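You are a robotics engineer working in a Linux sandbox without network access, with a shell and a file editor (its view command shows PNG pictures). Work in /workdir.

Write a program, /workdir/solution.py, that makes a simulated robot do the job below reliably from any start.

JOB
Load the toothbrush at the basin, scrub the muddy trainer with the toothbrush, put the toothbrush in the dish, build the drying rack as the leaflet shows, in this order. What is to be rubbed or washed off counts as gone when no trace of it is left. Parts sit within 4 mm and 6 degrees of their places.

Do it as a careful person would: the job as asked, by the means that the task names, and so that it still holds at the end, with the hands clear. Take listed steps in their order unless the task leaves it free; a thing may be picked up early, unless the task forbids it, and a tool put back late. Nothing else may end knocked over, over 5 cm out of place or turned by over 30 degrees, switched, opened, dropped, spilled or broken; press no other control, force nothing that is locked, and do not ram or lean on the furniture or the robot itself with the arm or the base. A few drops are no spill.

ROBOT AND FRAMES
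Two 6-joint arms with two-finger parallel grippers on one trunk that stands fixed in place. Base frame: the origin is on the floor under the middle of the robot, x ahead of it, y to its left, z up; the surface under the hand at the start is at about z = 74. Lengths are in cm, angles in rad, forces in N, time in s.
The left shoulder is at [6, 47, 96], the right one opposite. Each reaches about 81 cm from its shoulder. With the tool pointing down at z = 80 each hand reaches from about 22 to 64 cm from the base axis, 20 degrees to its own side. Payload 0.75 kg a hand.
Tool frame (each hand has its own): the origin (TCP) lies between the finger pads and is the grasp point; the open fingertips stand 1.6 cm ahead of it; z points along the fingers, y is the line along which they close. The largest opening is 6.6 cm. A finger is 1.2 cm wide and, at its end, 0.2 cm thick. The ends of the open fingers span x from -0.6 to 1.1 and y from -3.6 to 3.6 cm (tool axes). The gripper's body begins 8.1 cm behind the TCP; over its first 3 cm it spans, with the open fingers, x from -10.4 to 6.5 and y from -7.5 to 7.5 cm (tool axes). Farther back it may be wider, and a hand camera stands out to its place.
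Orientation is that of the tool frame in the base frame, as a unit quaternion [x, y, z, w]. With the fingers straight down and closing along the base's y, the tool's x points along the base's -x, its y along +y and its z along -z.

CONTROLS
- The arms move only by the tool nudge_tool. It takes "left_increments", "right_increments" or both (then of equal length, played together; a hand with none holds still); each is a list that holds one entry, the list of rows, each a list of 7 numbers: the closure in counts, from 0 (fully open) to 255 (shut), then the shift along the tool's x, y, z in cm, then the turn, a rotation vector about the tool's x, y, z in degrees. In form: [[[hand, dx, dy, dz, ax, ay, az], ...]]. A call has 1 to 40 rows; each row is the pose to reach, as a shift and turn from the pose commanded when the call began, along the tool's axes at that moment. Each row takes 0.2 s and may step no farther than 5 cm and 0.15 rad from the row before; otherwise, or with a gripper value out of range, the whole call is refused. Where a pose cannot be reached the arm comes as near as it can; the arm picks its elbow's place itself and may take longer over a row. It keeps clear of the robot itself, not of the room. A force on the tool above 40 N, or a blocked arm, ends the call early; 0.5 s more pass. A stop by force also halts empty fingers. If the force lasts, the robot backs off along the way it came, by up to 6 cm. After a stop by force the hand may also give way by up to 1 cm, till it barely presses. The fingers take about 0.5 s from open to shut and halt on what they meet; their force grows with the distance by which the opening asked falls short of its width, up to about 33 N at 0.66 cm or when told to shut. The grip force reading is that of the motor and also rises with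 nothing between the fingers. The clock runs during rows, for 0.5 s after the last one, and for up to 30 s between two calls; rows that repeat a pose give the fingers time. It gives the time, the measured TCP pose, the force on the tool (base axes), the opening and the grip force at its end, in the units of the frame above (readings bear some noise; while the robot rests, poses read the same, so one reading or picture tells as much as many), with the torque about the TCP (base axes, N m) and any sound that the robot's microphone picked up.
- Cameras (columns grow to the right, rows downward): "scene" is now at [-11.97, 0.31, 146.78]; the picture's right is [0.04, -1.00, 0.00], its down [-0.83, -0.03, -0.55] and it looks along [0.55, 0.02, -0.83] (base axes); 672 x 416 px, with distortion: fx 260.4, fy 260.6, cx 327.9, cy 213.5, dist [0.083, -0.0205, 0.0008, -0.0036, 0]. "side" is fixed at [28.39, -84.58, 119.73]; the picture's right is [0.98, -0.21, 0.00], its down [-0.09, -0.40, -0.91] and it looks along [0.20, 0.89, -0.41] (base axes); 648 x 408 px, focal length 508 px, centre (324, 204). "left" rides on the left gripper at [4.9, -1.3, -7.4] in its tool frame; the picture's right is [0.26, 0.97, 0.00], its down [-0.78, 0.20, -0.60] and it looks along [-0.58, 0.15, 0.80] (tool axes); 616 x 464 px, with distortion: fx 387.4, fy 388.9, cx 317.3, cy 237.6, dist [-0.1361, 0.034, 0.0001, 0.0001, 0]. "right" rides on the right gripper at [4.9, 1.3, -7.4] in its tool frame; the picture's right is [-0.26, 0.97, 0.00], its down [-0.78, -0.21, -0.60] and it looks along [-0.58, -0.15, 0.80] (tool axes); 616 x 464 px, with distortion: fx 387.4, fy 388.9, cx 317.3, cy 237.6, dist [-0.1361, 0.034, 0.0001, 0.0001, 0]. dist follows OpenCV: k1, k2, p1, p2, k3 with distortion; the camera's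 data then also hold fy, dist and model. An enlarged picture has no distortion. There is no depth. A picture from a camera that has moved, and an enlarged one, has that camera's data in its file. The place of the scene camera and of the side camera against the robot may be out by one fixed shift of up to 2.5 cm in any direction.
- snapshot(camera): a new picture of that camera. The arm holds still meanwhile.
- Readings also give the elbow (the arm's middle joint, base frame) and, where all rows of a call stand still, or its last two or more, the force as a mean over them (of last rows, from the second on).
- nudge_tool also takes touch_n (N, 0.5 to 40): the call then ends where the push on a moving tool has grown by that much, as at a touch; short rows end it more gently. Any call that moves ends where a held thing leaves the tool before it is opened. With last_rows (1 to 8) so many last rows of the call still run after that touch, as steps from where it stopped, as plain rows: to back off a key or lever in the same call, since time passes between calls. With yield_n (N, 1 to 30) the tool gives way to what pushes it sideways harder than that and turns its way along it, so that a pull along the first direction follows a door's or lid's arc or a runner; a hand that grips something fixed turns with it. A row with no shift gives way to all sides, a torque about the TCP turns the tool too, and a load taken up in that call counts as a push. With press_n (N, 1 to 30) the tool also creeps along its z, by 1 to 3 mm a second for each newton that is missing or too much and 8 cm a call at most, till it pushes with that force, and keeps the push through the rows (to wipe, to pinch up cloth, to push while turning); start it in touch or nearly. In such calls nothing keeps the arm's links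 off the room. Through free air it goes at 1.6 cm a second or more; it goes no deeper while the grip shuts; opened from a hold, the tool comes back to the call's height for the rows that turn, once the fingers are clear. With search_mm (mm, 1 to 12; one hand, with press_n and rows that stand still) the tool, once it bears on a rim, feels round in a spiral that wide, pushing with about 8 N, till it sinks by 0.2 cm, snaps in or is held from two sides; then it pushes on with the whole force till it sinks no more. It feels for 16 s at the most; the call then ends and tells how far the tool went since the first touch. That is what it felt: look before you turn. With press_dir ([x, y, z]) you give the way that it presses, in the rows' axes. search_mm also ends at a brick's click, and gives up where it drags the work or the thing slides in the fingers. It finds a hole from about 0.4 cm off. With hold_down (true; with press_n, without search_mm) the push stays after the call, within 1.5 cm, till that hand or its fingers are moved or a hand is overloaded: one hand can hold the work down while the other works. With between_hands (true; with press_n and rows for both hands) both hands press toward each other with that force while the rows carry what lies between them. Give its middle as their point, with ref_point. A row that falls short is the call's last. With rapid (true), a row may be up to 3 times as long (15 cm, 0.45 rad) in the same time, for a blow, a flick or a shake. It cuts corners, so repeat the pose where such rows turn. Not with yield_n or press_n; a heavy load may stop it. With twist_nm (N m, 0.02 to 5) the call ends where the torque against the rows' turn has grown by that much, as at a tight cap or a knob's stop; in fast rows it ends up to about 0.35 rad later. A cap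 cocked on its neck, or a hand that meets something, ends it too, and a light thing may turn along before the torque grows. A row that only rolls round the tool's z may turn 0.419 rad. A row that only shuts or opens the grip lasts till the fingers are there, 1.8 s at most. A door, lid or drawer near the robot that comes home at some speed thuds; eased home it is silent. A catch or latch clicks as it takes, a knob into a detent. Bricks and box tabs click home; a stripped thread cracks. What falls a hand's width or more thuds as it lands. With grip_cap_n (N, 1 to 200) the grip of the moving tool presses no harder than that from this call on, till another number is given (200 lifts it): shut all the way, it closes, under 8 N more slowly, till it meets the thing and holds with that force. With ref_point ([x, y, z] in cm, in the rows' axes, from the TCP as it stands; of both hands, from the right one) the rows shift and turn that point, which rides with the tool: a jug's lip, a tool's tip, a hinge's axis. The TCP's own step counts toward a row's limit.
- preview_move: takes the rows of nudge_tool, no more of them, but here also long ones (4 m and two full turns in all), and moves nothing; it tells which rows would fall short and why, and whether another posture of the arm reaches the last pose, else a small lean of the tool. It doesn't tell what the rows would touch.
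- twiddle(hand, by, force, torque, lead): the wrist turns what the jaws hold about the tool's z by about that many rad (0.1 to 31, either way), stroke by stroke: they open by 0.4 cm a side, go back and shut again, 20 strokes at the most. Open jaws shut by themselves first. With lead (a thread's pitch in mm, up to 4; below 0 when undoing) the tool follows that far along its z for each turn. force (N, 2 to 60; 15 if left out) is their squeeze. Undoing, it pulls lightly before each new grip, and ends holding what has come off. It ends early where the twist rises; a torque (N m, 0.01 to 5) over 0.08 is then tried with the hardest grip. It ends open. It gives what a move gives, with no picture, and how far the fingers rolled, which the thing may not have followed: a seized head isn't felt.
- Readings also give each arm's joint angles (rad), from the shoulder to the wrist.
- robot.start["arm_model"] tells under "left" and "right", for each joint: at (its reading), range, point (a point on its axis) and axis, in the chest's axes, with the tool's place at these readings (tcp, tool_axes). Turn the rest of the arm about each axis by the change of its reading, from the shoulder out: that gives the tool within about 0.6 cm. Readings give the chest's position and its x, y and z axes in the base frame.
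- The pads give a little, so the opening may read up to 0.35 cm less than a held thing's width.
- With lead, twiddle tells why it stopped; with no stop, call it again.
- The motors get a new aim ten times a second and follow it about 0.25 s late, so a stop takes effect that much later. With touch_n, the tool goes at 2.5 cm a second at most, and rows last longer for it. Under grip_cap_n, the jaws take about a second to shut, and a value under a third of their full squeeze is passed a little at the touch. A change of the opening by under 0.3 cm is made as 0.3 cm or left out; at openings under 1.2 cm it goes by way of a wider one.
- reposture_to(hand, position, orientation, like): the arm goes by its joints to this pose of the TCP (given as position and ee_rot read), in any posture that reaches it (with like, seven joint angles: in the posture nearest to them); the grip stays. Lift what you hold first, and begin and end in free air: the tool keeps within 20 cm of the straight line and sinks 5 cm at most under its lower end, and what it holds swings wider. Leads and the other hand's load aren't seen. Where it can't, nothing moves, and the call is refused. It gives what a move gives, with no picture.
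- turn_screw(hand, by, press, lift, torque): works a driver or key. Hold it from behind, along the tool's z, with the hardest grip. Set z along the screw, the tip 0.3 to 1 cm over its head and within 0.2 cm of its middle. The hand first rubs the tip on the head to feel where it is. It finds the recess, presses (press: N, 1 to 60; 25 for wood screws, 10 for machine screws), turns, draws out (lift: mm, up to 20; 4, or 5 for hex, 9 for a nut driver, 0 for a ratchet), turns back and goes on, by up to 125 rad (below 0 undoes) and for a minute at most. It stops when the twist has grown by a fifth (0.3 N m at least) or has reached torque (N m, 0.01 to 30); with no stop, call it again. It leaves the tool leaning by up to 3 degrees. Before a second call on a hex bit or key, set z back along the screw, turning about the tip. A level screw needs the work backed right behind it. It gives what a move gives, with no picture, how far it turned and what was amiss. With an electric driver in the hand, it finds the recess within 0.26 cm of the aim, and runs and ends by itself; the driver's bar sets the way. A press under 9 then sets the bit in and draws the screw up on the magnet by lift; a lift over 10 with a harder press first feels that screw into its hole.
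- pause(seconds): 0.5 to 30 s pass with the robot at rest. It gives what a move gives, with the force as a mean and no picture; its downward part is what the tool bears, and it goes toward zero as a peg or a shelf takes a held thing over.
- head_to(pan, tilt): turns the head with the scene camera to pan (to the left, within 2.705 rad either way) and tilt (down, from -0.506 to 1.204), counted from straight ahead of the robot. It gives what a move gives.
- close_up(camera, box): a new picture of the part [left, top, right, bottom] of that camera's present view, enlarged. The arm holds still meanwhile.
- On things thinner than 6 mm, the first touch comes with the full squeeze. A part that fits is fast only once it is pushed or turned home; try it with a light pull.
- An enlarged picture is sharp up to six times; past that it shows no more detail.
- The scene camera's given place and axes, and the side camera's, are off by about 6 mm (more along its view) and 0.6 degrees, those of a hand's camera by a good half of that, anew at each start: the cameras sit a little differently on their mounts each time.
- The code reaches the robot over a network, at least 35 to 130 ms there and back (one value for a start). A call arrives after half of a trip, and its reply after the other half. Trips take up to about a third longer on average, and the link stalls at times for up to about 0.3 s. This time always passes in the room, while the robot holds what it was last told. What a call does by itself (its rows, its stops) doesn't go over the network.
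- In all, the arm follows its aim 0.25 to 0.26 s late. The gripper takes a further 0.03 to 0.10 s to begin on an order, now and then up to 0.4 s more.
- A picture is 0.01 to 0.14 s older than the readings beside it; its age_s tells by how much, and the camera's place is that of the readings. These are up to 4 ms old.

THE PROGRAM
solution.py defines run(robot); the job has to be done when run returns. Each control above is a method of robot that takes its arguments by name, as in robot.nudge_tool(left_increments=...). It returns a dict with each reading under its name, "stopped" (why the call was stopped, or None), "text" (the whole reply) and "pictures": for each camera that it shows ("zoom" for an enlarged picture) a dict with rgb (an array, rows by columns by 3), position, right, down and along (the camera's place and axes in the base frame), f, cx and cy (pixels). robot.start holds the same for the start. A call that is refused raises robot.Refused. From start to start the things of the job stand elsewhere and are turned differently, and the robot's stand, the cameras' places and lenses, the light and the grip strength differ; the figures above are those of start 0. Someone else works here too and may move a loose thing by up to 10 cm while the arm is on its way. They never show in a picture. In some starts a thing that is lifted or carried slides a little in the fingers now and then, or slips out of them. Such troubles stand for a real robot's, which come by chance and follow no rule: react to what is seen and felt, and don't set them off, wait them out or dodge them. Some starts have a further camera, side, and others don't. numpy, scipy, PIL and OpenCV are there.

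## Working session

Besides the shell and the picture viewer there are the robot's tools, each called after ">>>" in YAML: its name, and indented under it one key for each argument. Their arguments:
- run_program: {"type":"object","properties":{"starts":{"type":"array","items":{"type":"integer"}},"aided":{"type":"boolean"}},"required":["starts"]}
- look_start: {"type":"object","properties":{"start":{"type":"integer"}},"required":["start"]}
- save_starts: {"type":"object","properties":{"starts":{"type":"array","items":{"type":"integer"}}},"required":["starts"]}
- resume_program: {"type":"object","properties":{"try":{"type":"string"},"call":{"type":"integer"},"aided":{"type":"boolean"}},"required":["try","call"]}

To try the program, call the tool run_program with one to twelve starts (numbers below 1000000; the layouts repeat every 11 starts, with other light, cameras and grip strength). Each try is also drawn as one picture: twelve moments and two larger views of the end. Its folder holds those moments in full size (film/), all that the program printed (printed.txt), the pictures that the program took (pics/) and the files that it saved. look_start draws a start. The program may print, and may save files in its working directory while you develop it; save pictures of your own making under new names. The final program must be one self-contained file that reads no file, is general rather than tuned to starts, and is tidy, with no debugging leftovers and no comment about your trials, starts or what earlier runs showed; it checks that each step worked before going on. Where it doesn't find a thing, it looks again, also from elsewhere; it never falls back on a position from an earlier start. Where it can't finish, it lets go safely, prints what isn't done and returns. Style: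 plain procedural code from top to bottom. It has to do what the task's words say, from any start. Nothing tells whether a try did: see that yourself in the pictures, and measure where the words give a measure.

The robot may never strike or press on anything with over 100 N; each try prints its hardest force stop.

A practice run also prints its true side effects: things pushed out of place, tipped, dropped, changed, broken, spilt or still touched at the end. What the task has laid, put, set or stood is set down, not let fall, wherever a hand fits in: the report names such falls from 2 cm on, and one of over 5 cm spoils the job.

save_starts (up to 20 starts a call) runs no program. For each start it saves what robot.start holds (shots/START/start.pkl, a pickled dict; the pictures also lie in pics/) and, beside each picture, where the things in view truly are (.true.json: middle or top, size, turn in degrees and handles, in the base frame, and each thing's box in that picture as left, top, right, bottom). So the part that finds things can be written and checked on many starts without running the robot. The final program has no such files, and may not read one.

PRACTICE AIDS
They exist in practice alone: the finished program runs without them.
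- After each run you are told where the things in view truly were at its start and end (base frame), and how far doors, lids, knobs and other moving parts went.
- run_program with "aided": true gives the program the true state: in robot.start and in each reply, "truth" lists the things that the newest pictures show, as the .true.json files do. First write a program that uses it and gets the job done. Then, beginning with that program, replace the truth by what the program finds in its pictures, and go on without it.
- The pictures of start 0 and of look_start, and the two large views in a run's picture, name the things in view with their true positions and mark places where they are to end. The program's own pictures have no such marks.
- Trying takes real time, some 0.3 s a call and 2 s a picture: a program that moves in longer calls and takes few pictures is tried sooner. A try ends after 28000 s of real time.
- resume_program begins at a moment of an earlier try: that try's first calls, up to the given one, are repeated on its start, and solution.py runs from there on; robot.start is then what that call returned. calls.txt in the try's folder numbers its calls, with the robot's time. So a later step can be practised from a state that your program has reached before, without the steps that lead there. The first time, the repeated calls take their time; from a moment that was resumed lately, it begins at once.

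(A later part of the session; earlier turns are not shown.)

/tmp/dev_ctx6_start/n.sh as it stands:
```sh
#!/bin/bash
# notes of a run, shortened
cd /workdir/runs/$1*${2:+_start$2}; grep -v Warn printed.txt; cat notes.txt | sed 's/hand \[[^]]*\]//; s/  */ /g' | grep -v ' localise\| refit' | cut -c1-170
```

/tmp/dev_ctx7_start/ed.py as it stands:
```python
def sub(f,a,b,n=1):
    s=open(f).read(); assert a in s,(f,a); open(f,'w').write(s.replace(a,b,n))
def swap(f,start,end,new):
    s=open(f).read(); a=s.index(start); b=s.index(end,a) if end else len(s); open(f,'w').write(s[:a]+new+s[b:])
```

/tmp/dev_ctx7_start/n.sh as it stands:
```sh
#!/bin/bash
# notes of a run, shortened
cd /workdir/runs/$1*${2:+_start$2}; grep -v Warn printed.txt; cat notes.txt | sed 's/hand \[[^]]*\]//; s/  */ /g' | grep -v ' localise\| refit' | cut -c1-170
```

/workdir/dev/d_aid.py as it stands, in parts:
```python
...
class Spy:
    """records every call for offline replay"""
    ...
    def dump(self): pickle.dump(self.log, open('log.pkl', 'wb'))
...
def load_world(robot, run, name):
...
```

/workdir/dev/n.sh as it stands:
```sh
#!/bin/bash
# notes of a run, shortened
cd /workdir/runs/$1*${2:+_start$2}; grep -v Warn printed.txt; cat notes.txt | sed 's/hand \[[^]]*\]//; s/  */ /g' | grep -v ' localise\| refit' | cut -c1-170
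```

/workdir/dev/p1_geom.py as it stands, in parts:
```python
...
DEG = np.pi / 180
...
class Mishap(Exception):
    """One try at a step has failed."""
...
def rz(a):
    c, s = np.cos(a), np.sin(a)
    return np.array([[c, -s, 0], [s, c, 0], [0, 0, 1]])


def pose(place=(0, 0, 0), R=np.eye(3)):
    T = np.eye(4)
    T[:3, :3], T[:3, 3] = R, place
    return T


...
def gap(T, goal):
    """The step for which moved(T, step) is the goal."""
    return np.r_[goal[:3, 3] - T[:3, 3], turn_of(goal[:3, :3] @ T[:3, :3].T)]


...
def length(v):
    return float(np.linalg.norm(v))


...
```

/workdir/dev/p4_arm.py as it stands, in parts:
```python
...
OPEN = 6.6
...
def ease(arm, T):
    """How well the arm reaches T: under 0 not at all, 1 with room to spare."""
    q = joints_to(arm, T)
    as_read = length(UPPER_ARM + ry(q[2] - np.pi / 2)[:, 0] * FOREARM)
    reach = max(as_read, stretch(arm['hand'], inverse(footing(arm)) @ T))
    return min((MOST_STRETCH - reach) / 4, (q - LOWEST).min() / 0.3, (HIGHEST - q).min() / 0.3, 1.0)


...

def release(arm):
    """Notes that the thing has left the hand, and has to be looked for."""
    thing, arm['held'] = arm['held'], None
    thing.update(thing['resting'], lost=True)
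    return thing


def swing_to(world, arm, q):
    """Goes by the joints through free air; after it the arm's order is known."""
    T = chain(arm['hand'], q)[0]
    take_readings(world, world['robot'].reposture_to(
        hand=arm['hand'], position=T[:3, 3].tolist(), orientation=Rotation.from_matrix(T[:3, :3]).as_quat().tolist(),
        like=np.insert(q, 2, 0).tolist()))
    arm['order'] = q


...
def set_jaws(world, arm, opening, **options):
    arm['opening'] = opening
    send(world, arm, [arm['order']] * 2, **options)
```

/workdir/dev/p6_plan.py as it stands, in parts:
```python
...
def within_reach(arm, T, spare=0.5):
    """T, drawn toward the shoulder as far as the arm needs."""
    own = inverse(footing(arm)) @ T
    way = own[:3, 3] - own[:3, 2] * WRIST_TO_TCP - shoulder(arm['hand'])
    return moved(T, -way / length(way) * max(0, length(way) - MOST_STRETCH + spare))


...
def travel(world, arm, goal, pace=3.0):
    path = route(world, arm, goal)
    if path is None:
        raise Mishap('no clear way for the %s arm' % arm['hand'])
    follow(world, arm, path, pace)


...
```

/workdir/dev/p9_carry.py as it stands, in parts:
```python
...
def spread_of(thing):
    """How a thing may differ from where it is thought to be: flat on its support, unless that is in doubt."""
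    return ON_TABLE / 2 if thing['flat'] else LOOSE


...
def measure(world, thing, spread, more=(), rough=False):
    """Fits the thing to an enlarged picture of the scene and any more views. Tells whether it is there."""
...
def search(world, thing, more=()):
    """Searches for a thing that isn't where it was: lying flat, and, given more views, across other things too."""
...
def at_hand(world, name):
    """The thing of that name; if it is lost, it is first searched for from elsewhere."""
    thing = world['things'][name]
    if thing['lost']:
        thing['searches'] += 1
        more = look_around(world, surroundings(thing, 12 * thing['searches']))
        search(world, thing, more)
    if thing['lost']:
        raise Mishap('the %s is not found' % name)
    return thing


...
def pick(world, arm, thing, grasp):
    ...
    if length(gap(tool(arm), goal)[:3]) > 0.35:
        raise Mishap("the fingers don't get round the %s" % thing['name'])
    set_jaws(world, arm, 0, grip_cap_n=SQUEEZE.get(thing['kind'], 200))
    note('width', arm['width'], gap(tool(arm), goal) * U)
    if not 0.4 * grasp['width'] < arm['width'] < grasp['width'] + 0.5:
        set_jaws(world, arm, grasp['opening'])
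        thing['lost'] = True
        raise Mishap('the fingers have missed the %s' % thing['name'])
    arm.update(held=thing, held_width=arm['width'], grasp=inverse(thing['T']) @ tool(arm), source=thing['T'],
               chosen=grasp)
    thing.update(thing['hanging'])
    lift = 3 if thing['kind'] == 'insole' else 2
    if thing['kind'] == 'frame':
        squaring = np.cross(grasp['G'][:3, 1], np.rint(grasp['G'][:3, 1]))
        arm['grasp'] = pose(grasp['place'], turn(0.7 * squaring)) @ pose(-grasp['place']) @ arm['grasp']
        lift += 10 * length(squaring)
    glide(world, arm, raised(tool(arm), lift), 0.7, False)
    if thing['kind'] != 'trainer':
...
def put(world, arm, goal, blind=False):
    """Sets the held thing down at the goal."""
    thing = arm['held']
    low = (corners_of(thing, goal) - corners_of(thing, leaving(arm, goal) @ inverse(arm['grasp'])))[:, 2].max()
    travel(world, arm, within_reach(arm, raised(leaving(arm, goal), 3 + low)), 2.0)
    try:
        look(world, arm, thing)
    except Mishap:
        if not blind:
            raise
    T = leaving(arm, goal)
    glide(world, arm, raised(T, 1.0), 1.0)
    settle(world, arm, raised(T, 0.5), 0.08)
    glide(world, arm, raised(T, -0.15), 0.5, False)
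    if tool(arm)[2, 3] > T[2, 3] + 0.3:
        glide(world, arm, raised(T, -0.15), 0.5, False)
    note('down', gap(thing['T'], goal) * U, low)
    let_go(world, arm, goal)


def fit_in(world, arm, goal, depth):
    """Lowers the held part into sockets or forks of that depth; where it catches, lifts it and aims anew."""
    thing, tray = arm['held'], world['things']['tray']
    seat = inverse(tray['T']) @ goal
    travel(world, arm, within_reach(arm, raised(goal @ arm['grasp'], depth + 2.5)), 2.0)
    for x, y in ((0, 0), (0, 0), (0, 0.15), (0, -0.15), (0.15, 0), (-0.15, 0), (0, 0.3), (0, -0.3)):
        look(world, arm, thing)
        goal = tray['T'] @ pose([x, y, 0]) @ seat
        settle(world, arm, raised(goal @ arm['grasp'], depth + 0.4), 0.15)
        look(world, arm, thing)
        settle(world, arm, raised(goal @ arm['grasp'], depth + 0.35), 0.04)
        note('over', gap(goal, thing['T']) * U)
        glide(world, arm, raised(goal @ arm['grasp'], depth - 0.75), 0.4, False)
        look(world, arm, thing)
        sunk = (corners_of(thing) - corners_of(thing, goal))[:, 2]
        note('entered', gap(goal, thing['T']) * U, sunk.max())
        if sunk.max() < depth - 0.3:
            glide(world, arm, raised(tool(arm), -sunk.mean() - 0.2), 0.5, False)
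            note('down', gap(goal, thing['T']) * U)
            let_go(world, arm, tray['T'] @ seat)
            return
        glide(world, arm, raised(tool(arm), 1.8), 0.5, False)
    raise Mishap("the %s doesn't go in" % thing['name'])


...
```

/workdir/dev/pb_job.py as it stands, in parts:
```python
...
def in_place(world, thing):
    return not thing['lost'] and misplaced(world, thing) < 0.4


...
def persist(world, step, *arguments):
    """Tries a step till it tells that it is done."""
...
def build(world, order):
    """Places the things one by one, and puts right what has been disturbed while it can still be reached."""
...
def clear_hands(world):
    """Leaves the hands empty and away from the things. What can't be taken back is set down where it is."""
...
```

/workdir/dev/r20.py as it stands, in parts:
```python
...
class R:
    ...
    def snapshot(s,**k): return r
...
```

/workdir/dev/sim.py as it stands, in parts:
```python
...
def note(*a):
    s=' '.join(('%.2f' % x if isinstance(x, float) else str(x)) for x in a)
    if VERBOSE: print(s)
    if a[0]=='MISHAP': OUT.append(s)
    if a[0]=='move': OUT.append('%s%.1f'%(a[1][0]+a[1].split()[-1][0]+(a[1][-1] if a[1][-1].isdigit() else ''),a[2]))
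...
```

```bash
cd /workdir/dev; python3 - <<'E'
from ed import *
swap('p4_arm.py',"def release","def swing_to",'''def release(arm):
    """Notes that the thing has left the hand. It is looked for first at the nearer end of its way."""
    thing, arm['held'] = arm['held'], None
    T = min(arm['source'], arm['target'], key=lambda end: length(gap(thing['T'], end)[:3]))
    thing.update(thing['resting'], T=T, lost=True)
    return thing


''')
sub('p9_carry.py',"source=thing['T'],\n               chosen=grasp)","chosen=grasp,\n               source=thing['T'], target=thing['T'])")
sub('p9_carry.py','''    """Sets the held thing down at the goal."""
    thing = arm['held']
''','''    """Sets the held thing down at the goal."""
    thing, arm['target'] = arm['held'], goal
''')
sub('p9_carry.py',"    thing, tray = arm['held'], world['things']['tray']\n","    thing, tray, arm['target'] = arm['held'], world['things']['tray'], goal\n")
sub('p9_carry.py',"""        search(world, thing, more)
    if thing['lost']:
        raise""","""        thing['lost'] = thing['T'] is None or not measure(world, thing, spread_of(thing), more)
        if thing['lost']:
            search(world, thing, more)
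    if thing['lost']:
        raise""")
E
./build.sh d_aid.py t_dev.py; grep -h 'saved' ../runs/027_start{13,14,16,23,19}/notes.txt | awk '{printf "%s:%s ", $3,$6} END {print ""}'
cat > t_dev.py <<'E'
RESUME = None
HOOK = None
if RESUME:
  def run(robot):
    robot = Spy(robot)
    try:
        world = load_world(robot, *RESUME); k = int(RESUME[1][1:])
        order = [world['things'][n] for n in world['order']]
        if HOOK: globals()[HOOK](world)
        if k < 1: persist(world, load_brush)
        if k < 2: persist(world, scrub)
        build(world, order[:STOP])
        print([t['name'] for t in order[:STOP] if not in_place(world, t)])
        clear_hands(world); robot.snapshot(camera='scene')
    finally: robot.dump()
STOP = None
E
cat > res.sh <<'E'
#!/bin/bash
# res.sh run world [stop] [hook]   or res.sh  (no resume)
cd /workdir/dev
if [ -z "$1" ]; then R=None; else R="('$1', '$2')"; fi
sed -i "s/^RESUME = .*/RESUME = $R/; s/^STOP = .*/STOP = ${3:-None}/; s/^HOOK = .*/HOOK = '$4'/" t_dev.py
./build.sh d_aid.py t_dev.py t_hooks.py; [ -n "$1" ] && grep "saved $2 " ../runs/$1/notes.txt
E
chmod +x res.sh; touch t_hooks.py; ./res.sh 027_start13 w6 5
```

```text
2031 ../solution.py
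w0:42 w1:73 w2:140 w3:146 w4:172 w5:196 w6:236 w0:42 w1:77 w2:142 w3:148 w4:210 w5:258 w6:336 w0:42 w1:72 w2:233 w3:238 w4:287 w5:358 w6:393 w7:484 w0:42 w1:76 w2:141 w3:147 w4:176 w5:199 w6:232 w7:298 w8:337 w0:42 w1:131 w2:210 w3:216 w4:238 w5:268 w6:321 w7:380 w8:419 w9:464 w10:522 w11:556 
2033 ../solution.py
 498 saved w6 after call 236
```

>>> resume_program:
  try: "027_start13"
  call: 236
  aided: true

```text
start 13: the program ran to its end; ended at 415 s after 64 calls; force stops 0; side effects: none; picture: runs/028_start13/film.png
truly, at the start (base frame, cm): toothbrush middle [66.1, 49.8, 76.0], turned 18.0 degrees; basin middle [65.3, 29.2, 77.0], turned 82.0 degrees; muddy trainer middle [38.1, 26.1, 79.3], turned -1.0 degrees; dish top [36.4, 51.3, 74.4], turned -89.0 degrees; rack tray middle [42.3, 4.1, 75.4], turned -90.0 degrees; side frame middle [67.7, 9.7, 74.6], turned 97.0 degrees; cross rail middle [40.7, -14.8, 74.9], turned -3.0 degrees; side frame middle [66.3, -11.9, 74.6], turned 89.0 degrees; cross rail middle [40.3, -20.7, 74.9], turned 1.0 degrees; washed trainer middle [38.0, 39.0, 79.3], turned 4.0 degrees; left washed insole middle [37.9, -34.0, 75.8], turned 22.0 degrees; right washed insole middle [42.5, -44.9, 75.8], turned 22.0 degrees; dish middle [36.4, 51.3, 74.8], turned -89.0 degrees; insole ball middle [46.4, -30.7, 75.8], turned to -0.0 degrees (shut -50.0, open 65.0); insole toe middle [51.4, -29.0, 75.8], turned to 0.0 degrees (shut -50.0, open 65.0); brush rest middle [64.3, 49.2, 75.1], turned -72.0 degrees
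truly, at the end (base frame, cm): toothbrush middle [36.3, 51.3, 74.9], turned -179.0 degrees; basin middle [65.3, 29.2, 77.0], turned 82.0 degrees; muddy trainer middle [42.2, -1.4, 80.2], turned 1.0 degrees; dish top [36.4, 51.3, 74.4], turned -89.0 degrees; rack tray middle [42.3, 4.1, 75.4], turned -90.0 degrees; side frame middle [42.2, 17.3, 82.6], turned 90.0 degrees; cross rail middle [40.7, -14.8, 74.9], turned -3.0 degrees; side frame middle [42.4, -9.1, 82.6], turned -89.0 degrees; cross rail middle [40.3, -20.7, 74.9], turned 1.0 degrees; washed trainer middle [42.3, 9.9, 80.2], turned 1.0 degrees; left washed insole middle [37.9, -34.0, 75.8], turned 22.0 degrees; right washed insole middle [42.5, -44.9, 75.8], turned 22.0 degrees; dish middle [36.4, 51.3, 74.8], turned -89.0 degrees
truly, parts that move: insole ball turns from -50 (shut) to 65 (open) degrees: -0 at the start, -0 to -0 on the way, -0 at the end; insole toe turns from -50 (shut) to 65 (open) degrees: 0 at the start, 0 to 0 on the way, 0 at the end; insole toe turns from -50 (shut) to 65 (open) degrees: 0 at the start, 0 to 0 on the way, 0 at the end; insole toe turns from -50 (shut) to 65 (open) degrees: 0 at the start, 0 to 0 on the way, 0 at the end; insole ball turns from -50 (shut) to 65 (open) degrees: -0 at the start, -0 to -0 on the way, -0 at the end; insole ball turns from -50 (shut) to 65 (open) degrees: -0 at the start, -0 to -0 on the way, -0 at the end
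[]
```

```bash
cd /workdir/dev; ./n.sh 028 13 | cut -c1-160; cat >> t_hooks.py <<'E'
# deliberate drops, to practise the recovery
DROPS = []
plain_fit_in, plain_put = fit_in, put
def drop_if_due(world, arm):
    thing = arm['held']
    if DROPS and DROPS[0][0] in thing['name']:
        _, place, R = DROPS.pop(0)
        T = world['things']['tray']['T'] @ pose(place, R) @ thing['lying']
        T = max((T, T @ pose(R=rz(np.pi)) if thing['kind'] == 'rail' else T), key=lambda T: ease(arm, T @ arm['grasp']))
        travel(world, arm, within_reach(arm, T @ arm['grasp']))
        note('DROPPING', thing['name'], thing['T'][:3, 3])
        set_jaws(world, arm, OPEN)
        raise Mishap('the %s has slipped out of the fingers' % release(arm)['name'])
def fit_in(world, arm, goal, depth):
    arm['target'] = goal; drop_if_due(world, arm); plain_fit_in(world, arm, goal, depth)
def put(world, arm, goal, blind=False):
    arm['target'] = goal; drop_if_due(world, arm); plain_put(world, arm, goal, blind)
def drops_a(world):
    DROPS.extend([('frame', (0, -5, 16), rz(20 * DEG))])
def drops_b(world):
    DROPS.extend([('rail', (0, -17, 22), rz(20 * DEG)), ('insole', (18, -24, 12), rz(25 * DEG))])
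E
./res.sh 027_start23 w8 7
```

```text
[]
 286 == toothbrush off by 0.01 False [ -0.03 0.04 -0. -0. -0. 179.85]
 286 saved w3 after call 237
 286 == right trainer off by 0.14 False [-0.11 0.08 0. -0. -0. 0.91]
 286 saved w4 after call 238
 287 == left trainer off by 0.17 False [ 0.05 0.16 -0. -0. -0. 0.77]
 287 saved w5 after call 239
 288 == frame1 off by 0.06 False [ -0.01 -0.06 0. -0. 0. -179.82]
 288 saved w6 after call 240
 288 == frame2 off by 27.76 False [24.41 0.36 0.2 89.9 5.21 5.48]
 291 move frame2 -1.24
 291 left [-6.27 1.34 0.94] [ 0.19 -0.95 0.25] [56.25 33.9 74.6 ] [0. 0. 0. 0. 0. 0.]
 297 look frame2 thing [ 0.02 -0. 0. -0. -0. -0.1 ] 1.00 2215 #244 err [ 0.04 -0.23 0. ] yaw 6.7/97.0 tilt 90.0/90
 299 at grasp [-0.04 -0.03 -0.09 -0.01 0.07 -0.24]
 300 width 1.35 [-0.18 0.07 -0.16 0.34 0.41 -0.15]
 304 look frame2 thing [ 0.15 -0.03 -0.03 -0.12 1.03 0.72] 1.00 1890 #251 err [ 0.01 -0.26 0. ] yaw 9.5/-167.0 tilt 90.2/90
 315 look frame2 thing [-0.08 -0.06 0.1 -0.1 -0.2 0.07] 0.99 2366 #254 err [ 0.22 -0.04 0.03] yaw -90.4/-7.0 tilt 90.3/90
 326 down [-0.08 0.01 -0.02 -0.11 0.17 0.09] 0.00
 333 measure frame2 [ 0.09 0.03 0. 0. -0. 0.11] 1.00 1827 #270 err [ 0.15 -0.1 -0. ] yaw -89.9/1.0 tilt 90.0/90
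 333 == frame2 off by 20.21 False [ 13.96 14.62 0.2 69.21 -69.29 -69.08]
 335 move frame2 -0.00
 335 left [ 0. 1.15 12.2 ] [ 0. -1. -0.] [42.38 19.31 74.4 ] [0. 0. 0. 0. 0. 0.]
 340 look frame2 thing [-0. 0. 0. -0. 0. 0.03] 0.99 2469 #273 err [ 0.15 -0.1 0. ] yaw -89.9/1.0 tilt 90.0/90
 343 at grasp [-0.02 0.01 0.04 -0.01 -0.04 0.28]
 344 width 1.32 [-0.02 0.02 -0.01 0.03 0.03 0.27]
 347 look frame2 thing [-0.03 -0.02 -0.08 -0.42 0.31 -0.2 ] 1.00 1780 #280 err [ 0.2 -0.08 -0. ] yaw -90.0/-41.0 tilt 89.6/90
 358 look frame2 thing [ 0.13 -0.09 0.06 -0.1 -0.07 -0.49] 0.85 1945 #283 err [ 0.2 0.04 -0.07] yaw -1.0/89.0 tilt 0.4/1
 362 look frame2 thing [ 0.01 -0.01 0.02 -0.18 0.29 -0.17] 0.89 1986 #286 err [0.19 0.03 0.01] yaw -0.5/90.0 tilt 0.3/0
 363 over [ 0.02 0.02 2.75 -0. -0.06 -0.06]
 368 look frame2 thing [ 0.1 -0.03 -0.04 -0.16 -0.45 -0.05] 0.88 1779 #290 err [ 0.26 0.06 -0.02] yaw -0.2/90.0 tilt 0.6/1
 368 entered [ 0.11 -0.04 1.63 -0.01 -0.63 0. ] 1.71
 372 down [ 0.18 -0.05 0.02 -0.1 -0.82 0.09]
 382 measure tray [-0. 0. -0. 0. 0. 0.02] 0.91 2768 #297
 383 measure basin [ 0.01 0.02 0. 0. -0. 0.02] 0.90 757 #298 err [ 0.18 -0.22 -3. ] yaw 2.0/82.0 tilt 0.0/0
 384 measure frame2 [ 0.03 -0.03 0. -0. -0. -0.29] 0.91 1097 #299 err [ 0.17 -0.03 0.05] yaw -0.5/90.0 tilt 0.0/0
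 384 == frame2 off by 0.05 False [ 0.04 -0.03 -0. -0. -0. -0.31]
 384 saved w7 after call 299
2054 ../solution.py
 667 saved w8 after call 337
```

>>> resume_program:
  try: "027_start23"
  call: 337
  aided: true

```text
start 23: the program ran to its end; ended at 522 s after 57 calls; force stops 0; side effects: none; picture: runs/029_start23/film.png
truly, at the start (base frame, cm): toothbrush middle [58.1, 48.2, 76.0], turned -14.0 degrees; basin middle [71.8, 30.3, 77.0], turned -158.0 degrees; muddy trainer middle [45.7, 23.5, 79.3], turned 5.0 degrees; dish top [34.8, 50.7, 74.4], turned -90.0 degrees; rack tray middle [40.0, -0.5, 75.4], turned -89.0 degrees; side frame middle [64.9, 6.9, 74.6], turned 89.0 degrees; cross rail middle [38.8, -19.5, 74.9], turned -1.0 degrees; side frame middle [66.2, -18.7, 74.6], turned 87.0 degrees; cross rail middle [41.2, -25.3, 74.9], turned 1.0 degrees; washed trainer middle [40.0, 35.5, 79.3], turned 0.0 degrees; left washed insole middle [44.9, -35.8, 75.8], turned 3.0 degrees; right washed insole middle [45.5, -47.6, 75.8], turned 3.0 degrees; dish middle [34.8, 50.7, 74.8], turned -90.0 degrees; insole ball middle [53.9, -35.5, 75.8], turned to -0.0 degrees (shut -50.0, open 65.0); brush rest middle [56.2, 48.6, 75.1], turned -104.0 degrees; insole toe middle [59.2, -35.5, 75.8], turned to 0.0 degrees (shut -50.0, open 65.0)
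truly, at the end (base frame, cm): toothbrush middle [34.6, 50.7, 74.9], turned 180.0 degrees; basin middle [71.8, 30.3, 77.0], turned -158.0 degrees; muddy trainer middle [39.9, -6.1, 80.2], turned 1.0 degrees; dish top [34.8, 50.7, 74.4], turned -90.0 degrees; rack tray middle [40.0, -0.5, 75.4], turned -89.0 degrees; side frame middle [39.8, 12.8, 82.6], turned 91.0 degrees; cross rail middle [45.9, -0.3, 90.2], turned -89.0 degrees; side frame middle [40.1, -13.7, 82.6], turned -89.0 degrees; cross rail middle [34.0, -0.5, 90.2], turned 91.0 degrees; washed trainer middle [39.9, 5.3, 80.2], turned 1.0 degrees; left washed insole middle [44.9, -35.8, 75.8], turned 3.0 degrees; right washed insole middle [45.5, -47.6, 75.8], turned 3.0 degrees; dish middle [34.8, 50.7, 74.8], turned -90.0 degrees
truly, parts that move: insole ball turns from -50 (shut) to 65 (open) degrees: -0 at the start, -0 to -0 on the way, -0 at the end; insole toe turns from -50 (shut) to 65 (open) degrees: 0 at the start, 0 to 0 on the way, 0 at the end; insole ball turns from -50 (shut) to 65 (open) degrees: -0 at the start, -0 to -0 on the way, -0 at the end; insole ball turns from -50 (shut) to 65 (open) degrees: -0 at the start, -0 to -0 on the way, -0 at the end; insole toe turns from -50 (shut) to 65 (open) degrees: 0 at the start, 0 to 0 on the way, 0 at the end; insole toe turns from -50 (shut) to 65 (open) degrees: 0 at the start, 0 to 0 on the way, 0 at the end
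Trying again: the rail2 isn't seen where it should be
[]
```

```bash
cd /workdir/dev; ./n.sh 029 23 | grep -v ' look\|saved\|==' | cut -c1-150 | head -24; ./res.sh 027_start19 w5 4 drops_a
```

```text
Trying again: the rail2 isn't seen where it should be
[]
 418 move rail2 -0.00
 418 right [-0. -0.08 0.91] [ 0. 0.09 -1. ] [33.99 0.55 90.2 ] [0. 0. 0. 0. 0. 0.]
 423 MISHAP the rail2 isn't seen where it should be
 427 measure tray [ 0. -0. -0. 0. 0. -0.] 0.95 2773 #351
 427 measure frame2 [ 0.01 -0. -0. -0. 0. 0.03] 0.66 985 #352 err [ 0.18 -0.14 0.05] yaw -180.0/-89.0 tilt 0.0/0
 428 measure rail2 [0. 0. 0. 0. 0. 0.] 0.00 888 #353 err [ 4.68 -7.25 0. ] yaw -88.2/1.0 tilt 0.0/0
 429 search rail2 True 0.48 [ 36.67 -16.79 74.9 ]
 431 measure rail2 [ 0.15 -0.17 0. 0. 0. -0.15] 0.99 727 #355 err [0.13 0.01 0. ] yaw -88.1/1.0 tilt 0.0/0
 431 move rail2 -0.34
 431 right [-0. -4.07 0.99] [ 0. 0.5 -0.87] [33.99 0.55 90.2 ] [0. 0. 0. 0. 0. 0.]
 438 at grasp [ 0.01 0.04 0.01 0.03 -0.25 0.1 ]
 439 width 1.06 [ 0.03 -0.04 0.09 -0.01 -0.27 0.19]
 460 over [ 0.07 -0.06 1.55 -0.09 0.07 -0.2 ]
 463 entered [-0.03 0.05 0.63 0.02 -0.13 0. ] 0.64
 465 down [-0.04 0.16 0.18 0.31 -0.18 -0.01]
 472 measure tray [ 0. -0. -0. 0. 0. -0.] 0.92 2767 #388
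 472 measure left trainer [-0. -0. 0. -0. -0. -0.01] 0.89 1138 #389 err [ 0.15 -0.02 -0.04] yaw 1.5/1.0 tilt 0.0/0
 473 measure right trainer [-0. 0. 0. -0. -0. 0.01] 0.87 1134 #390 err [ 0.17 -0.03 -0.04] yaw 1.3/1.0 tilt 0.0/0
 474 measure frame1 [ 0. -0. 0. -0. -0. -0.01] 0.78 992 #391 err [ 0.09 -0.06 0.05] yaw 0.6/91.0 tilt 0.0/0
 474 measure frame2 [ 0.01 -0. 0. -0. 0. -0.03] 0.57 976 #392 err [ 0.19 -0.14 0.05] yaw 180.0/-89.0 tilt 0.0/0
 475 measure rail2 [ 0.09 0.04 0. -0. 0. 0.07] 0.99 1316 #393 err [ 0.09 -0.04 0. ] yaw 0.9/91.0 tilt 0.0/0
2054 ../solution.py
 568 saved w5 after call 268
```

>>> resume_program:
  try: "027_start19"
  call: 268
  aided: true

```text
start 19: the program ran to its end; ended at 552 s after 107 calls; force stops 0; side effects: none; picture: runs/030_start19/film.png
truly, at the start (base frame, cm): toothbrush middle [62.8, 51.1, 76.0], turned 27.0 degrees; basin middle [76.1, 32.0, 77.0], turned -11.0 degrees; muddy trainer middle [42.5, 28.6, 79.3], turned -3.0 degrees; dish top [35.5, 56.2, 74.4], turned -91.0 degrees; rack tray middle [41.6, 4.0, 75.4], turned -92.0 degrees; side frame middle [67.0, 10.8, 74.6], turned 90.0 degrees; cross rail middle [41.0, -14.0, 74.9], turned 0.0 degrees; side frame middle [66.3, -11.5, 74.6], turned 89.0 degrees; cross rail middle [41.0, -19.0, 74.9], turned 0.0 degrees; washed trainer middle [40.0, 40.5, 79.3], turned 0.0 degrees; left washed insole middle [28.4, -26.7, 75.8], turned -7.0 degrees; right washed insole middle [27.0, -38.4, 75.8], turned -7.0 degrees; insole ball middle [37.4, -28.0, 75.8], turned to -0.0 degrees (shut -50.0, open 65.0); dish middle [35.5, 56.2, 74.8], turned -91.0 degrees; insole toe middle [42.6, -28.9, 75.8], turned to 0.0 degrees (shut -50.0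, open 65.0); insole rest middle [34.2, -33.3, 74.8], turned -97.0 degrees
truly, at the end (base frame, cm): toothbrush middle [35.6, 56.2, 74.9], turned 180.0 degrees; basin middle [76.1, 32.0, 77.0], turned -11.0 degrees; muddy trainer middle [41.6, -1.6, 80.2], turned -1.0 degrees; dish top [35.6, 56.2, 74.4], turned -91.0 degrees; rack tray middle [41.6, 4.0, 75.4], turned -92.0 degrees; side frame middle [67.0, 10.8, 74.6], turned 90.0 degrees; cross rail middle [41.0, -14.0, 74.9], turned 0.0 degrees; side frame middle [41.2, -9.1, 82.7], turned -92.0 degrees; cross rail middle [41.0, -19.0, 74.9], turned 0.0 degrees; washed trainer middle [41.9, 9.7, 80.2], turned -2.0 degrees; left washed insole middle [28.4, -26.7, 75.8], turned -7.0 degrees; right washed insole middle [27.0, -38.4, 75.8], turned -7.0 degrees; dish middle [35.6, 56.2, 74.8], turned -91.0 degrees; insole ball middle [36.0, -39.4, 75.8], turned to -0.0 degrees (shut -50.0, open 65.0); insole toe middle [41.3, -39.7, 75.8], turned to 0.0 degrees (shut -50.0, open 65.0)
truly, parts that move: insole ball turns from -50 (shut) to 65 (open) degrees: -0 at the start, -0 to -0 on the way, -0 at the end; insole toe turns from -50 (shut) to 65 (open) degrees: 0 at the start, 0 to 0 on the way, 0 at the end; insole ball turns from -50 (shut) to 65 (open) degrees: -0 at the start, -0 to -0 on the way, -0 at the end; insole ball turns from -50 (shut) to 65 (open) degrees: -0 at the start, -0 to -0 on the way, -0 at the end; insole toe turns from -50 (shut) to 65 (open) degrees: 0 at the start, 0 to 0 on the way, 0 at the end; insole toe turns from -50 (shut) to 65 (open) degrees: 0 at the start, 0 to 0 on the way, 0 at the end
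Trying again: the frame2 has slipped out of the fingers
[]
```

```bash
cd /workdir/dev; ./n.sh 030 19 | grep -v 'saved\|==' | cut -c1-150 | sed -n '4,50p'; ./res.sh 027_start19 w7 9 drops_b
```

```text
 381 right [-0.89 1.27 12.2 ] [ 0.57 -0.82 -0. ] [41.25 -8.2 74.4 ] [0. 0. 0. 0. 0. 0.]
 387 look frame2 thing [-0.01 0. 0. 0. 0. 0.04] 0.99 2545 #275 err [-0. 0.05 -0. ] yaw -0.7/89.0 tilt 90.0/90
 390 at grasp [ 0.07 0.01 -0.08 0.18 -0.07 -0.09]
 392 width 1.29 [ 0.06 -0.01 0.06 0.22 -0.16 -0.04]
 395 look frame2 thing [-0.05 -0.08 0.02 0.17 -0.14 -0.05] 0.99 2063 #281 err [ 0.03 -0.03 0.02] yaw -1.0/21.0 tilt 89.7/90
 399 DROPPING frame2 [38.93 7.91 90.38]
 400 MISHAP the frame2 has slipped out of the fingers
 406 measure tray [ 0. 0.01 0. 0. -0. 0.01] 0.87 3072 #287
 406 measure left trainer [-0. -0. -0. 0. 0. 0.] 0.87 1149 #288 err [ 0.07 -0.03 -0.04] yaw -1.5/-2.0 tilt 0.0/0
 407 measure right trainer [-0.01 0. 0. 0. 0. -0.04] 0.74 1193 #289 err [ 0.15 -0.01 -0.04] yaw -1.8/-2.0 tilt 0.0/0
 408 measure frame2 [-0.03 0.24 -0. -0. 0. 1.67] 0.09 877 #290 err [-1.72 -8.46 -0.15] yaw 180.0/-3.0 tilt 0.0/97
 432 measure frame2 [-0.18 -0.24 0. -0. -0. -1.92] 0.06 3676 #304 err [-1.87 -8.95 -0.15] yaw 176.4/-3.0 tilt 0.0/97
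 436 search frame2 True 0.29 [36.47 26.03 74.6 ]
 440 measure frame2 [-3.53 4.19 0. 0.01 0. 5.87] 0.00 1570 #306 err [-17.53 33.09 -8.2 ] yaw -114.1/-3.0 tilt 90.0/97
 446 search frame2 False 0.43 [40.25 14.98 79.6 ]
 454 measure frame2 [ 0.45 -6.75 4.22 2.06 20.37 5.28] 0.97 5156 #307 err [ 0.04 -0.14 0.01] yaw 18.6/-3.0 tilt 97.0/97
 458 move frame2 -1.00
 458 right [-6. 1.15 9.01] [ 0. -0.97 -0.26] [ 57. -22.85 74.6 ] [0. 0. 0. 0. 0. 0.]
 466 look frame2 thing [-0. -0.02 -0.01 -0.1 -0.17 -0.07] 0.98 3140 #310 err [ 0.03 -0.16 0.02] yaw 18.5/-3.0 tilt 96.9/97
 473 at grasp [-0.06 -0.02 0.08 -0.35 -0.11 0.49]
 476 width 1.33 [ 0.03 0.07 0.2 -0.04 -0.44 0.67]
 481 look frame2 thing [ 0.07 0.09 -0.25 -0.23 -1.59 -1.75] 0.98 2485 #319 err [-0.07 -0.11 0.12] yaw 16.3/-2.0 tilt 95.7/96
 489 look frame2 thing [ 0.12 -0.08 -0.15 -0.27 0.19 0.14] 1.00 2137 #322 err [ 0.11 0.01 -0.05] yaw 0.4/61.0 tilt 89.6/89
 496 down [ 0.11 0.06 0.09 0.21 0.03 -0.34] 0.00
 503 measure tray [ 0. -0. -0. 0. 0. -0.] 0.97 3061 #335
 503 measure left trainer [ 0. 0.01 -0. 0. 0. 0.03] 0.92 1139 #336 err [ 0.07 -0.02 -0.04] yaw -1.5/-2.0 tilt 0.0/0
 504 measure right trainer [ 0.19 0.01 0. 0. -0. 0.8 ] 0.94 1199 #337 err [ 0.13 -0.1 -0.04] yaw -1.0/-1.0 tilt 0.0/0
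 505 measure frame2 [-0.09 -0.08 0. -0. -0. 0.3 ] 1.00 2080 #338 err [0.11 0.02 0. ] yaw 0.3/90.0 tilt 90.0/90
 506 move frame2 -0.00
 506 right [ 0. 1.15 12.2 ] [ 0. -1. -0.] [41.26 -8.19 74.4 ] [0. 0. 0. 0. 0. 0.]
 512 look frame2 thing [-0.01 -0. 0. 0. 0. 0.03] 1.00 3259 #341 err [ 0.11 0.01 -0. ] yaw 0.3/90.0 tilt 90.0/90
 514 at grasp [ 0.07 0.06 -0.01 -0.08 0.03 -0.21]
 515 width 1.29 [ 0.1 0.08 0.07 -0.01 -0.05 -0.23]
 517 look frame2 thing [-0.02 -0.12 -0.03 0.15 -0.03 -0.05] 1.00 2676 #347 err [ 0.02 -0.01 -0.06] yaw 0.1/55.0 tilt 89.7/90
 530 look frame2 thing [ 0.01 0.06 0.06 -0.19 -0.09 0.01] 0.92 1975 #351 err [-0.19 -0.14 -0.06] yaw 178.9/-91.0 tilt 0.5/1
 534 look frame2 thing [-0.01 0.03 -0.03 0.06 0.05 0.02] 0.91 1974 #354 err [-0.13 -0.1 -0.06] yaw 178.6/-91.0 tilt 0.3/0
 541 over [ 0.04 0.02 2.72 -0. 0.06 -0.11]
 544 look frame2 thing [-0.04 -0.14 -0.01 -0.67 0.21 -0.26] 0.94 1976 #365 err [-0.18 -0.08 -0.09] yaw 178.2/-92.0 tilt 0.6/0
 544 entered [-0.15 -0.05 1.66 -0.43 0.37 -0.17] 1.71
 547 down [-0.16 0.03 -0.06 -0.18 0.27 -0.03]
 561 measure tray [-0. 0. -0. 0. 0. -0.] 0.91 3085 #372
 561 measure right trainer [ 0. 0.01 0. 0. -0. 0.03] 0.96 1198 #373 err [ 0.14 -0.09 -0.04] yaw -0.9/-1.0 tilt 0.0/0
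 562 measure frame2 [ 0.08 -0.05 -0. -0. 0. 0.08] 0.85 888 #374 err [ 0.09 -0.15 -0.05] yaw 178.4/-92.0 tilt 0.0/0
2054 ../solution.py
 751 saved w7 after call 380
```

>>> resume_program:
  try: "027_start19"
  call: 380
  aided: true

```text
start 19: the program ran to its end; ended at 855 s after 206 calls; force stops 0; side effects: none; picture: runs/031_start19/film.png
truly, at the start (base frame, cm): toothbrush middle [62.8, 51.1, 76.0], turned 27.0 degrees; basin middle [76.1, 32.0, 77.0], turned -11.0 degrees; muddy trainer middle [42.5, 28.6, 79.3], turned -3.0 degrees; dish top [35.5, 56.2, 74.4], turned -91.0 degrees; rack tray middle [41.6, 4.0, 75.4], turned -92.0 degrees; side frame middle [67.0, 10.8, 74.6], turned 90.0 degrees; cross rail middle [41.0, -14.0, 74.9], turned 0.0 degrees; side frame middle [66.3, -11.5, 74.6], turned 89.0 degrees; cross rail middle [41.0, -19.0, 74.9], turned 0.0 degrees; washed trainer middle [40.0, 40.5, 79.3], turned 0.0 degrees; left washed insole middle [28.4, -26.7, 75.8], turned -7.0 degrees; right washed insole middle [27.0, -38.4, 75.8], turned -7.0 degrees; insole ball middle [37.4, -28.0, 75.8], turned to -0.0 degrees (shut -50.0, open 65.0); dish middle [35.5, 56.2, 74.8], turned -91.0 degrees; insole toe middle [42.6, -28.9, 75.8], turned to 0.0 degrees (shut -50.0, open 65.0); insole rest middle [34.2, -33.3, 74.8], turned -97.0 degrees
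truly, at the end (base frame, cm): toothbrush middle [35.6, 56.2, 74.9], turned 180.0 degrees; basin middle [76.1, 32.0, 77.0], turned -11.0 degrees; muddy trainer middle [41.4, -1.7, 80.2], turned -2.0 degrees; dish top [35.6, 56.2, 74.4], turned -91.0 degrees; rack tray middle [41.6, 4.0, 75.4], turned -92.0 degrees; side frame middle [42.1, 17.2, 82.6], turned 88.0 degrees; cross rail middle [47.6, 3.9, 90.2], turned 88.0 degrees; side frame middle [41.2, -9.1, 82.6], turned -92.0 degrees; cross rail middle [35.7, 4.2, 90.2], turned 88.0 degrees; washed trainer middle [41.9, 9.7, 80.2], turned -2.0 degrees; left washed insole middle [61.9, -18.9, 74.2], turned 21.0 degrees; right washed insole middle [26.9, -38.5, 75.8], turned -9.0 degrees; dish middle [35.6, 56.2, 74.8], turned -91.0 degrees; insole ball middle [35.9, -39.7, 75.8], turned to -0.0 degrees (shut -50.0, open 65.0); insole toe middle [41.1, -40.3, 75.8], turned to 0.0 degrees (shut -50.0, open 65.0)
truly, parts that move: insole ball turns from -50 (shut) to 65 (open) degrees: -0 at the start, -14.7 to -0 on the way, -0 at the end; insole toe turns from -50 (shut) to 65 (open) degrees: 0 at the start, -3.3 to 0.4 on the way, 0 at the end; insole toe turns from -50 (shut) to 65 (open) degrees: 0 at the start, 0 to 0 on the way, 0 at the end; insole toe turns from -50 (shut) to 65 (open) degrees: 0 at the start, 0 to 0 on the way, 0 at the end; insole ball turns from -50 (shut) to 65 (open) degrees: -0 at the start, -0 to -0 on the way, -0 at the end; insole ball turns from -50 (shut) to 65 (open) degrees: -0 at the start, -0 to -0 on the way, -0 at the end; insole toe turns from -50 (shut) to 65 (open) degrees: 0 at the start, 0 to 0 on the way, 0 at the end; insole toe turns from -50 (shut) to 65 (open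) degrees: 0.1 at the start, 0 to 0.1 on the way, 0 at the end
Trying again: the rail1 has slipped out of the fingers
Trying again: the left insole has slipped out of the fingers
Trying again: the fingers have missed the left insole
Trying again: the left insole is not found
Trying again: no arm can bring the left insole to its place
Trying again: no arm can bring the left insole to its place
Trying again: no arm can bring the left insole to its place
Trying again: no arm can bring the left insole to its place
Trying again: no arm can bring the left insole to its place
Trying again: no arm can bring the left insole to its place
Trying again: no arm can bring the left insole to its place
Trying again: no arm can bring the left insole to its place
Trying again: no arm can bring the left insole to its place
['left insole', 'right insole']
```

```bash
cd /workdir/dev; ./n.sh 031 19 > /tmp/n.txt; grep -n 'DROPPING' /tmp/n.txt; grep -v 'saved\|==\|Trying' /tmp/n.txt | grep -A9 'DROPPING rail' | cut -c1-150; grep -v 'saved\|==\|Trying' /tmp/n.txt | grep -A42 'DROPPING left' | cut -c1-150
```

```text
32: 176 DROPPING rail1 [ 41.11 -11.89 97.02]
95: 363 DROPPING left insole [ 58.86 -19.4 87.96]
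 176 DROPPING rail1 [ 41.11 -11.89 97.02]
 178 MISHAP the rail1 has slipped out of the fingers
 185 measure frame2 [-0.02 0.08 0. -0. 0. 0.12] 0.84 871 #401 err [ 0.01 -0.07 -0.05] yaw 178.5/-92.0 tilt 0.0/0
 185 measure rail1 [ 0.38 -1.43 -0. -0. 0. 0.51] 0.05 1297 #402 err [ 6.98 21.4 15.3 ] yaw -1.2/0.0 tilt 0.0/0
 186 measure rail2 [-0. -0. -0. 0. 0. 0.02] 0.94 901 #403 err [ 0.05 -0.02 -0. ] yaw -89.8/0.0 tilt 0.0/0
 186 measure left insole [-0.01 -0.03 0. -0. -0. -0.28] 0.95 885 #404 err [0.09 0.06 0. ] yaw -7.1/-7.0 tilt 0.0/0
 187 measure right insole [-0.1 -0.23 0. -0. -0. -1.77] 1.00 790 #405 err [ 0.05 -0.11 0. ] yaw -8.7/-9.0 tilt 0.0/0
 211 measure rail1 [-0.12 -1.36 -0. -0. 0. -1.52] 0.08 3223 #419 err [ 8.38 24.47 8.2 ] yaw -3.2/90.0 tilt 0.0/90
 215 search rail1 True 0.26 [20.04 33.37 74.9 ]
 218 measure rail1 [ 0.47 -0.97 -0. 0. -0. -1.86] 0.55 362 #421 err [-20.52 50.4 -0. ] yaw 0.1/0.0 tilt 0.0/0
 363 DROPPING left insole [ 58.86 -19.4 87.96]
 364 MISHAP the left insole has slipped out of the fingers
 369 measure rail1 [ 0. -0. 0. 0. -0. 0.] 1.00 1354 #522 err [-0. -0.05 -0. ] yaw -1.7/88.0 tilt 0.0/99
 370 measure left insole [-0.69 -0.02 -0. -0. -0. 1.73] 0.13 926 #523 err [-19.67 22.12 16.8 ] yaw 0.1/23.0 tilt 0.0/0
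 372 search left insole True 0.83 [ 58.75 -19.5 74. ]
 374 measure left insole [-0.08 -0.15 0. -0. 0. 0.1 ] 0.83 913 #525 err [-0.04 0.02 0. ] yaw 23.1/23.0 tilt 0.0/0
 374 move left insole -1.82
 374 right [-2.93 0.15 1.79] [ 0.26 0. -0.97] [40.05 2.05 90.8 ] [0. 0. 0. 0. 0. 0.]
 379 look left insole thing [ 0. 0.01 0. -0. -0. 0.01] 0.91 1502 #528 err [-0.04 0.04 0. ] yaw 23.1/23.0 tilt 0.0/0
 381 at grasp [ 0.01 0.07 0.07 0.07 -0.06 0.1 ]
 387 width 0.00 [ 0.26 -0.07 0.21 0.23 -0.52 -0.08]
 387 MISHAP the fingers have missed the left insole
 392 measure rail1 [ 0. 0. 0. 0. -0. -0.] 1.00 1344 #537 err [ 0. -0.05 -0. ] yaw -1.7/88.0 tilt 0.0/99
 393 measure left insole [ 0.44 -0.21 0. 0. -0. -0.69] 0.13 928 #538 err [-7.42 -3.52 0. ] yaw 22.4/21.0 tilt 0.0/0
 417 measure left insole [ 1.31 0.39 0. -0. 0. 1.34] 0.15 2234 #552 err [-6.49 -3.08 0. ] yaw 24.4/21.0 tilt 0.0/0
 429 search left insole False 0.46 [ 50.57 -11.45 91.6 ]
 438 measure left insole [-5.03 2.73 7.31 28.84 -5.97 10.77] 0.39 1041 #554 err [-20.75 7.32 23.63] yaw 25.4/21.0 tilt 29.4/0
 438 search left insole False 0.40 [ 50.95 -11.45 91.6 ]
 442 measure left insole [-5.33 2.58 7.24 28.83 -6.34 12.43] 0.39 1049 #555 err [-20.73 7.26 23.61] yaw 24.2/21.0 tilt 29.5/0
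 442 search left insole False 0.16 [ 25.14 -33.22 84.6 ]
 446 measure left insole [ 7.94 -5.45 -10.01 22.96 1.68 -10.86] 0.00 0 #556 err [-33.44 -19.34 1.17] yaw -14.9/21.0 tilt 23.0/0
 446 MISHAP the left insole is not found
 448 measure left insole [ 0.43 -0.22 0. 0. -0. -0.49] 0.12 923 #558 err [-7.42 -3.54 0. ] yaw 22.6/21.0 tilt 0.0/0
 472 measure left insole [ 1.07 0.24 0. 0. -0. -0.96] 0.16 1887 #572 err [-6.79 -3.04 0. ] yaw 22.1/21.0 tilt 0.0/0
 478 search left insole True 0.16 [ 21.5 -55.5 74. ]
 483 measure left insole [-3.03 0.54 -0. -0. 0. -3.81] 0.00 0 #574 err [-43.36 -32.21 -0. ] yaw -87.8/21.0 tilt 0.0/0
 490 search left insole False 0.46 [ 50.57 -11.45 91.6 ]
 498 measure left insole [-11.47 0.8 7.02 16.04 25.66 -13.49] 0.35 1182 #575 err [-27.22 6.81 26.47] yaw 8.4/21.0 tilt 30.2/0
 498 search left insole False 0.40 [ 50.95 -11.45 91.6 ]
 502 measure left insole [-10.8 1.57 7.45 14.98 28.88 -14.61] 0.21 1143 #576 err [-26.01 7.89 27.25] yaw 4.7/21.0 tilt 32.4/0
 502 search left insole False 0.16 [ 25.14 -33.22 84.6 ]
 506 measure left insole [ 6.27 -4.53 -8.29 21.78 2.83 -5.2 ] 0.68 162 #577 err [-35.24 -18.88 2.87] yaw -9.2/21.0 tilt 22.0/0
 506 move left insole -inf
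 506 MISHAP no arm can bring the left insole to its place
 507 move left insole -inf
 507 MISHAP no arm can bring the left insole to its place
 508 move left insole -inf
 508 MISHAP no arm can bring the left insole to its place
 509 move left insole -inf
 509 MISHAP no arm can bring the left insole to its place
 510 move left insole -inf
 510 MISHAP no arm can bring the left insole to its place
 511 move left insole -inf
```

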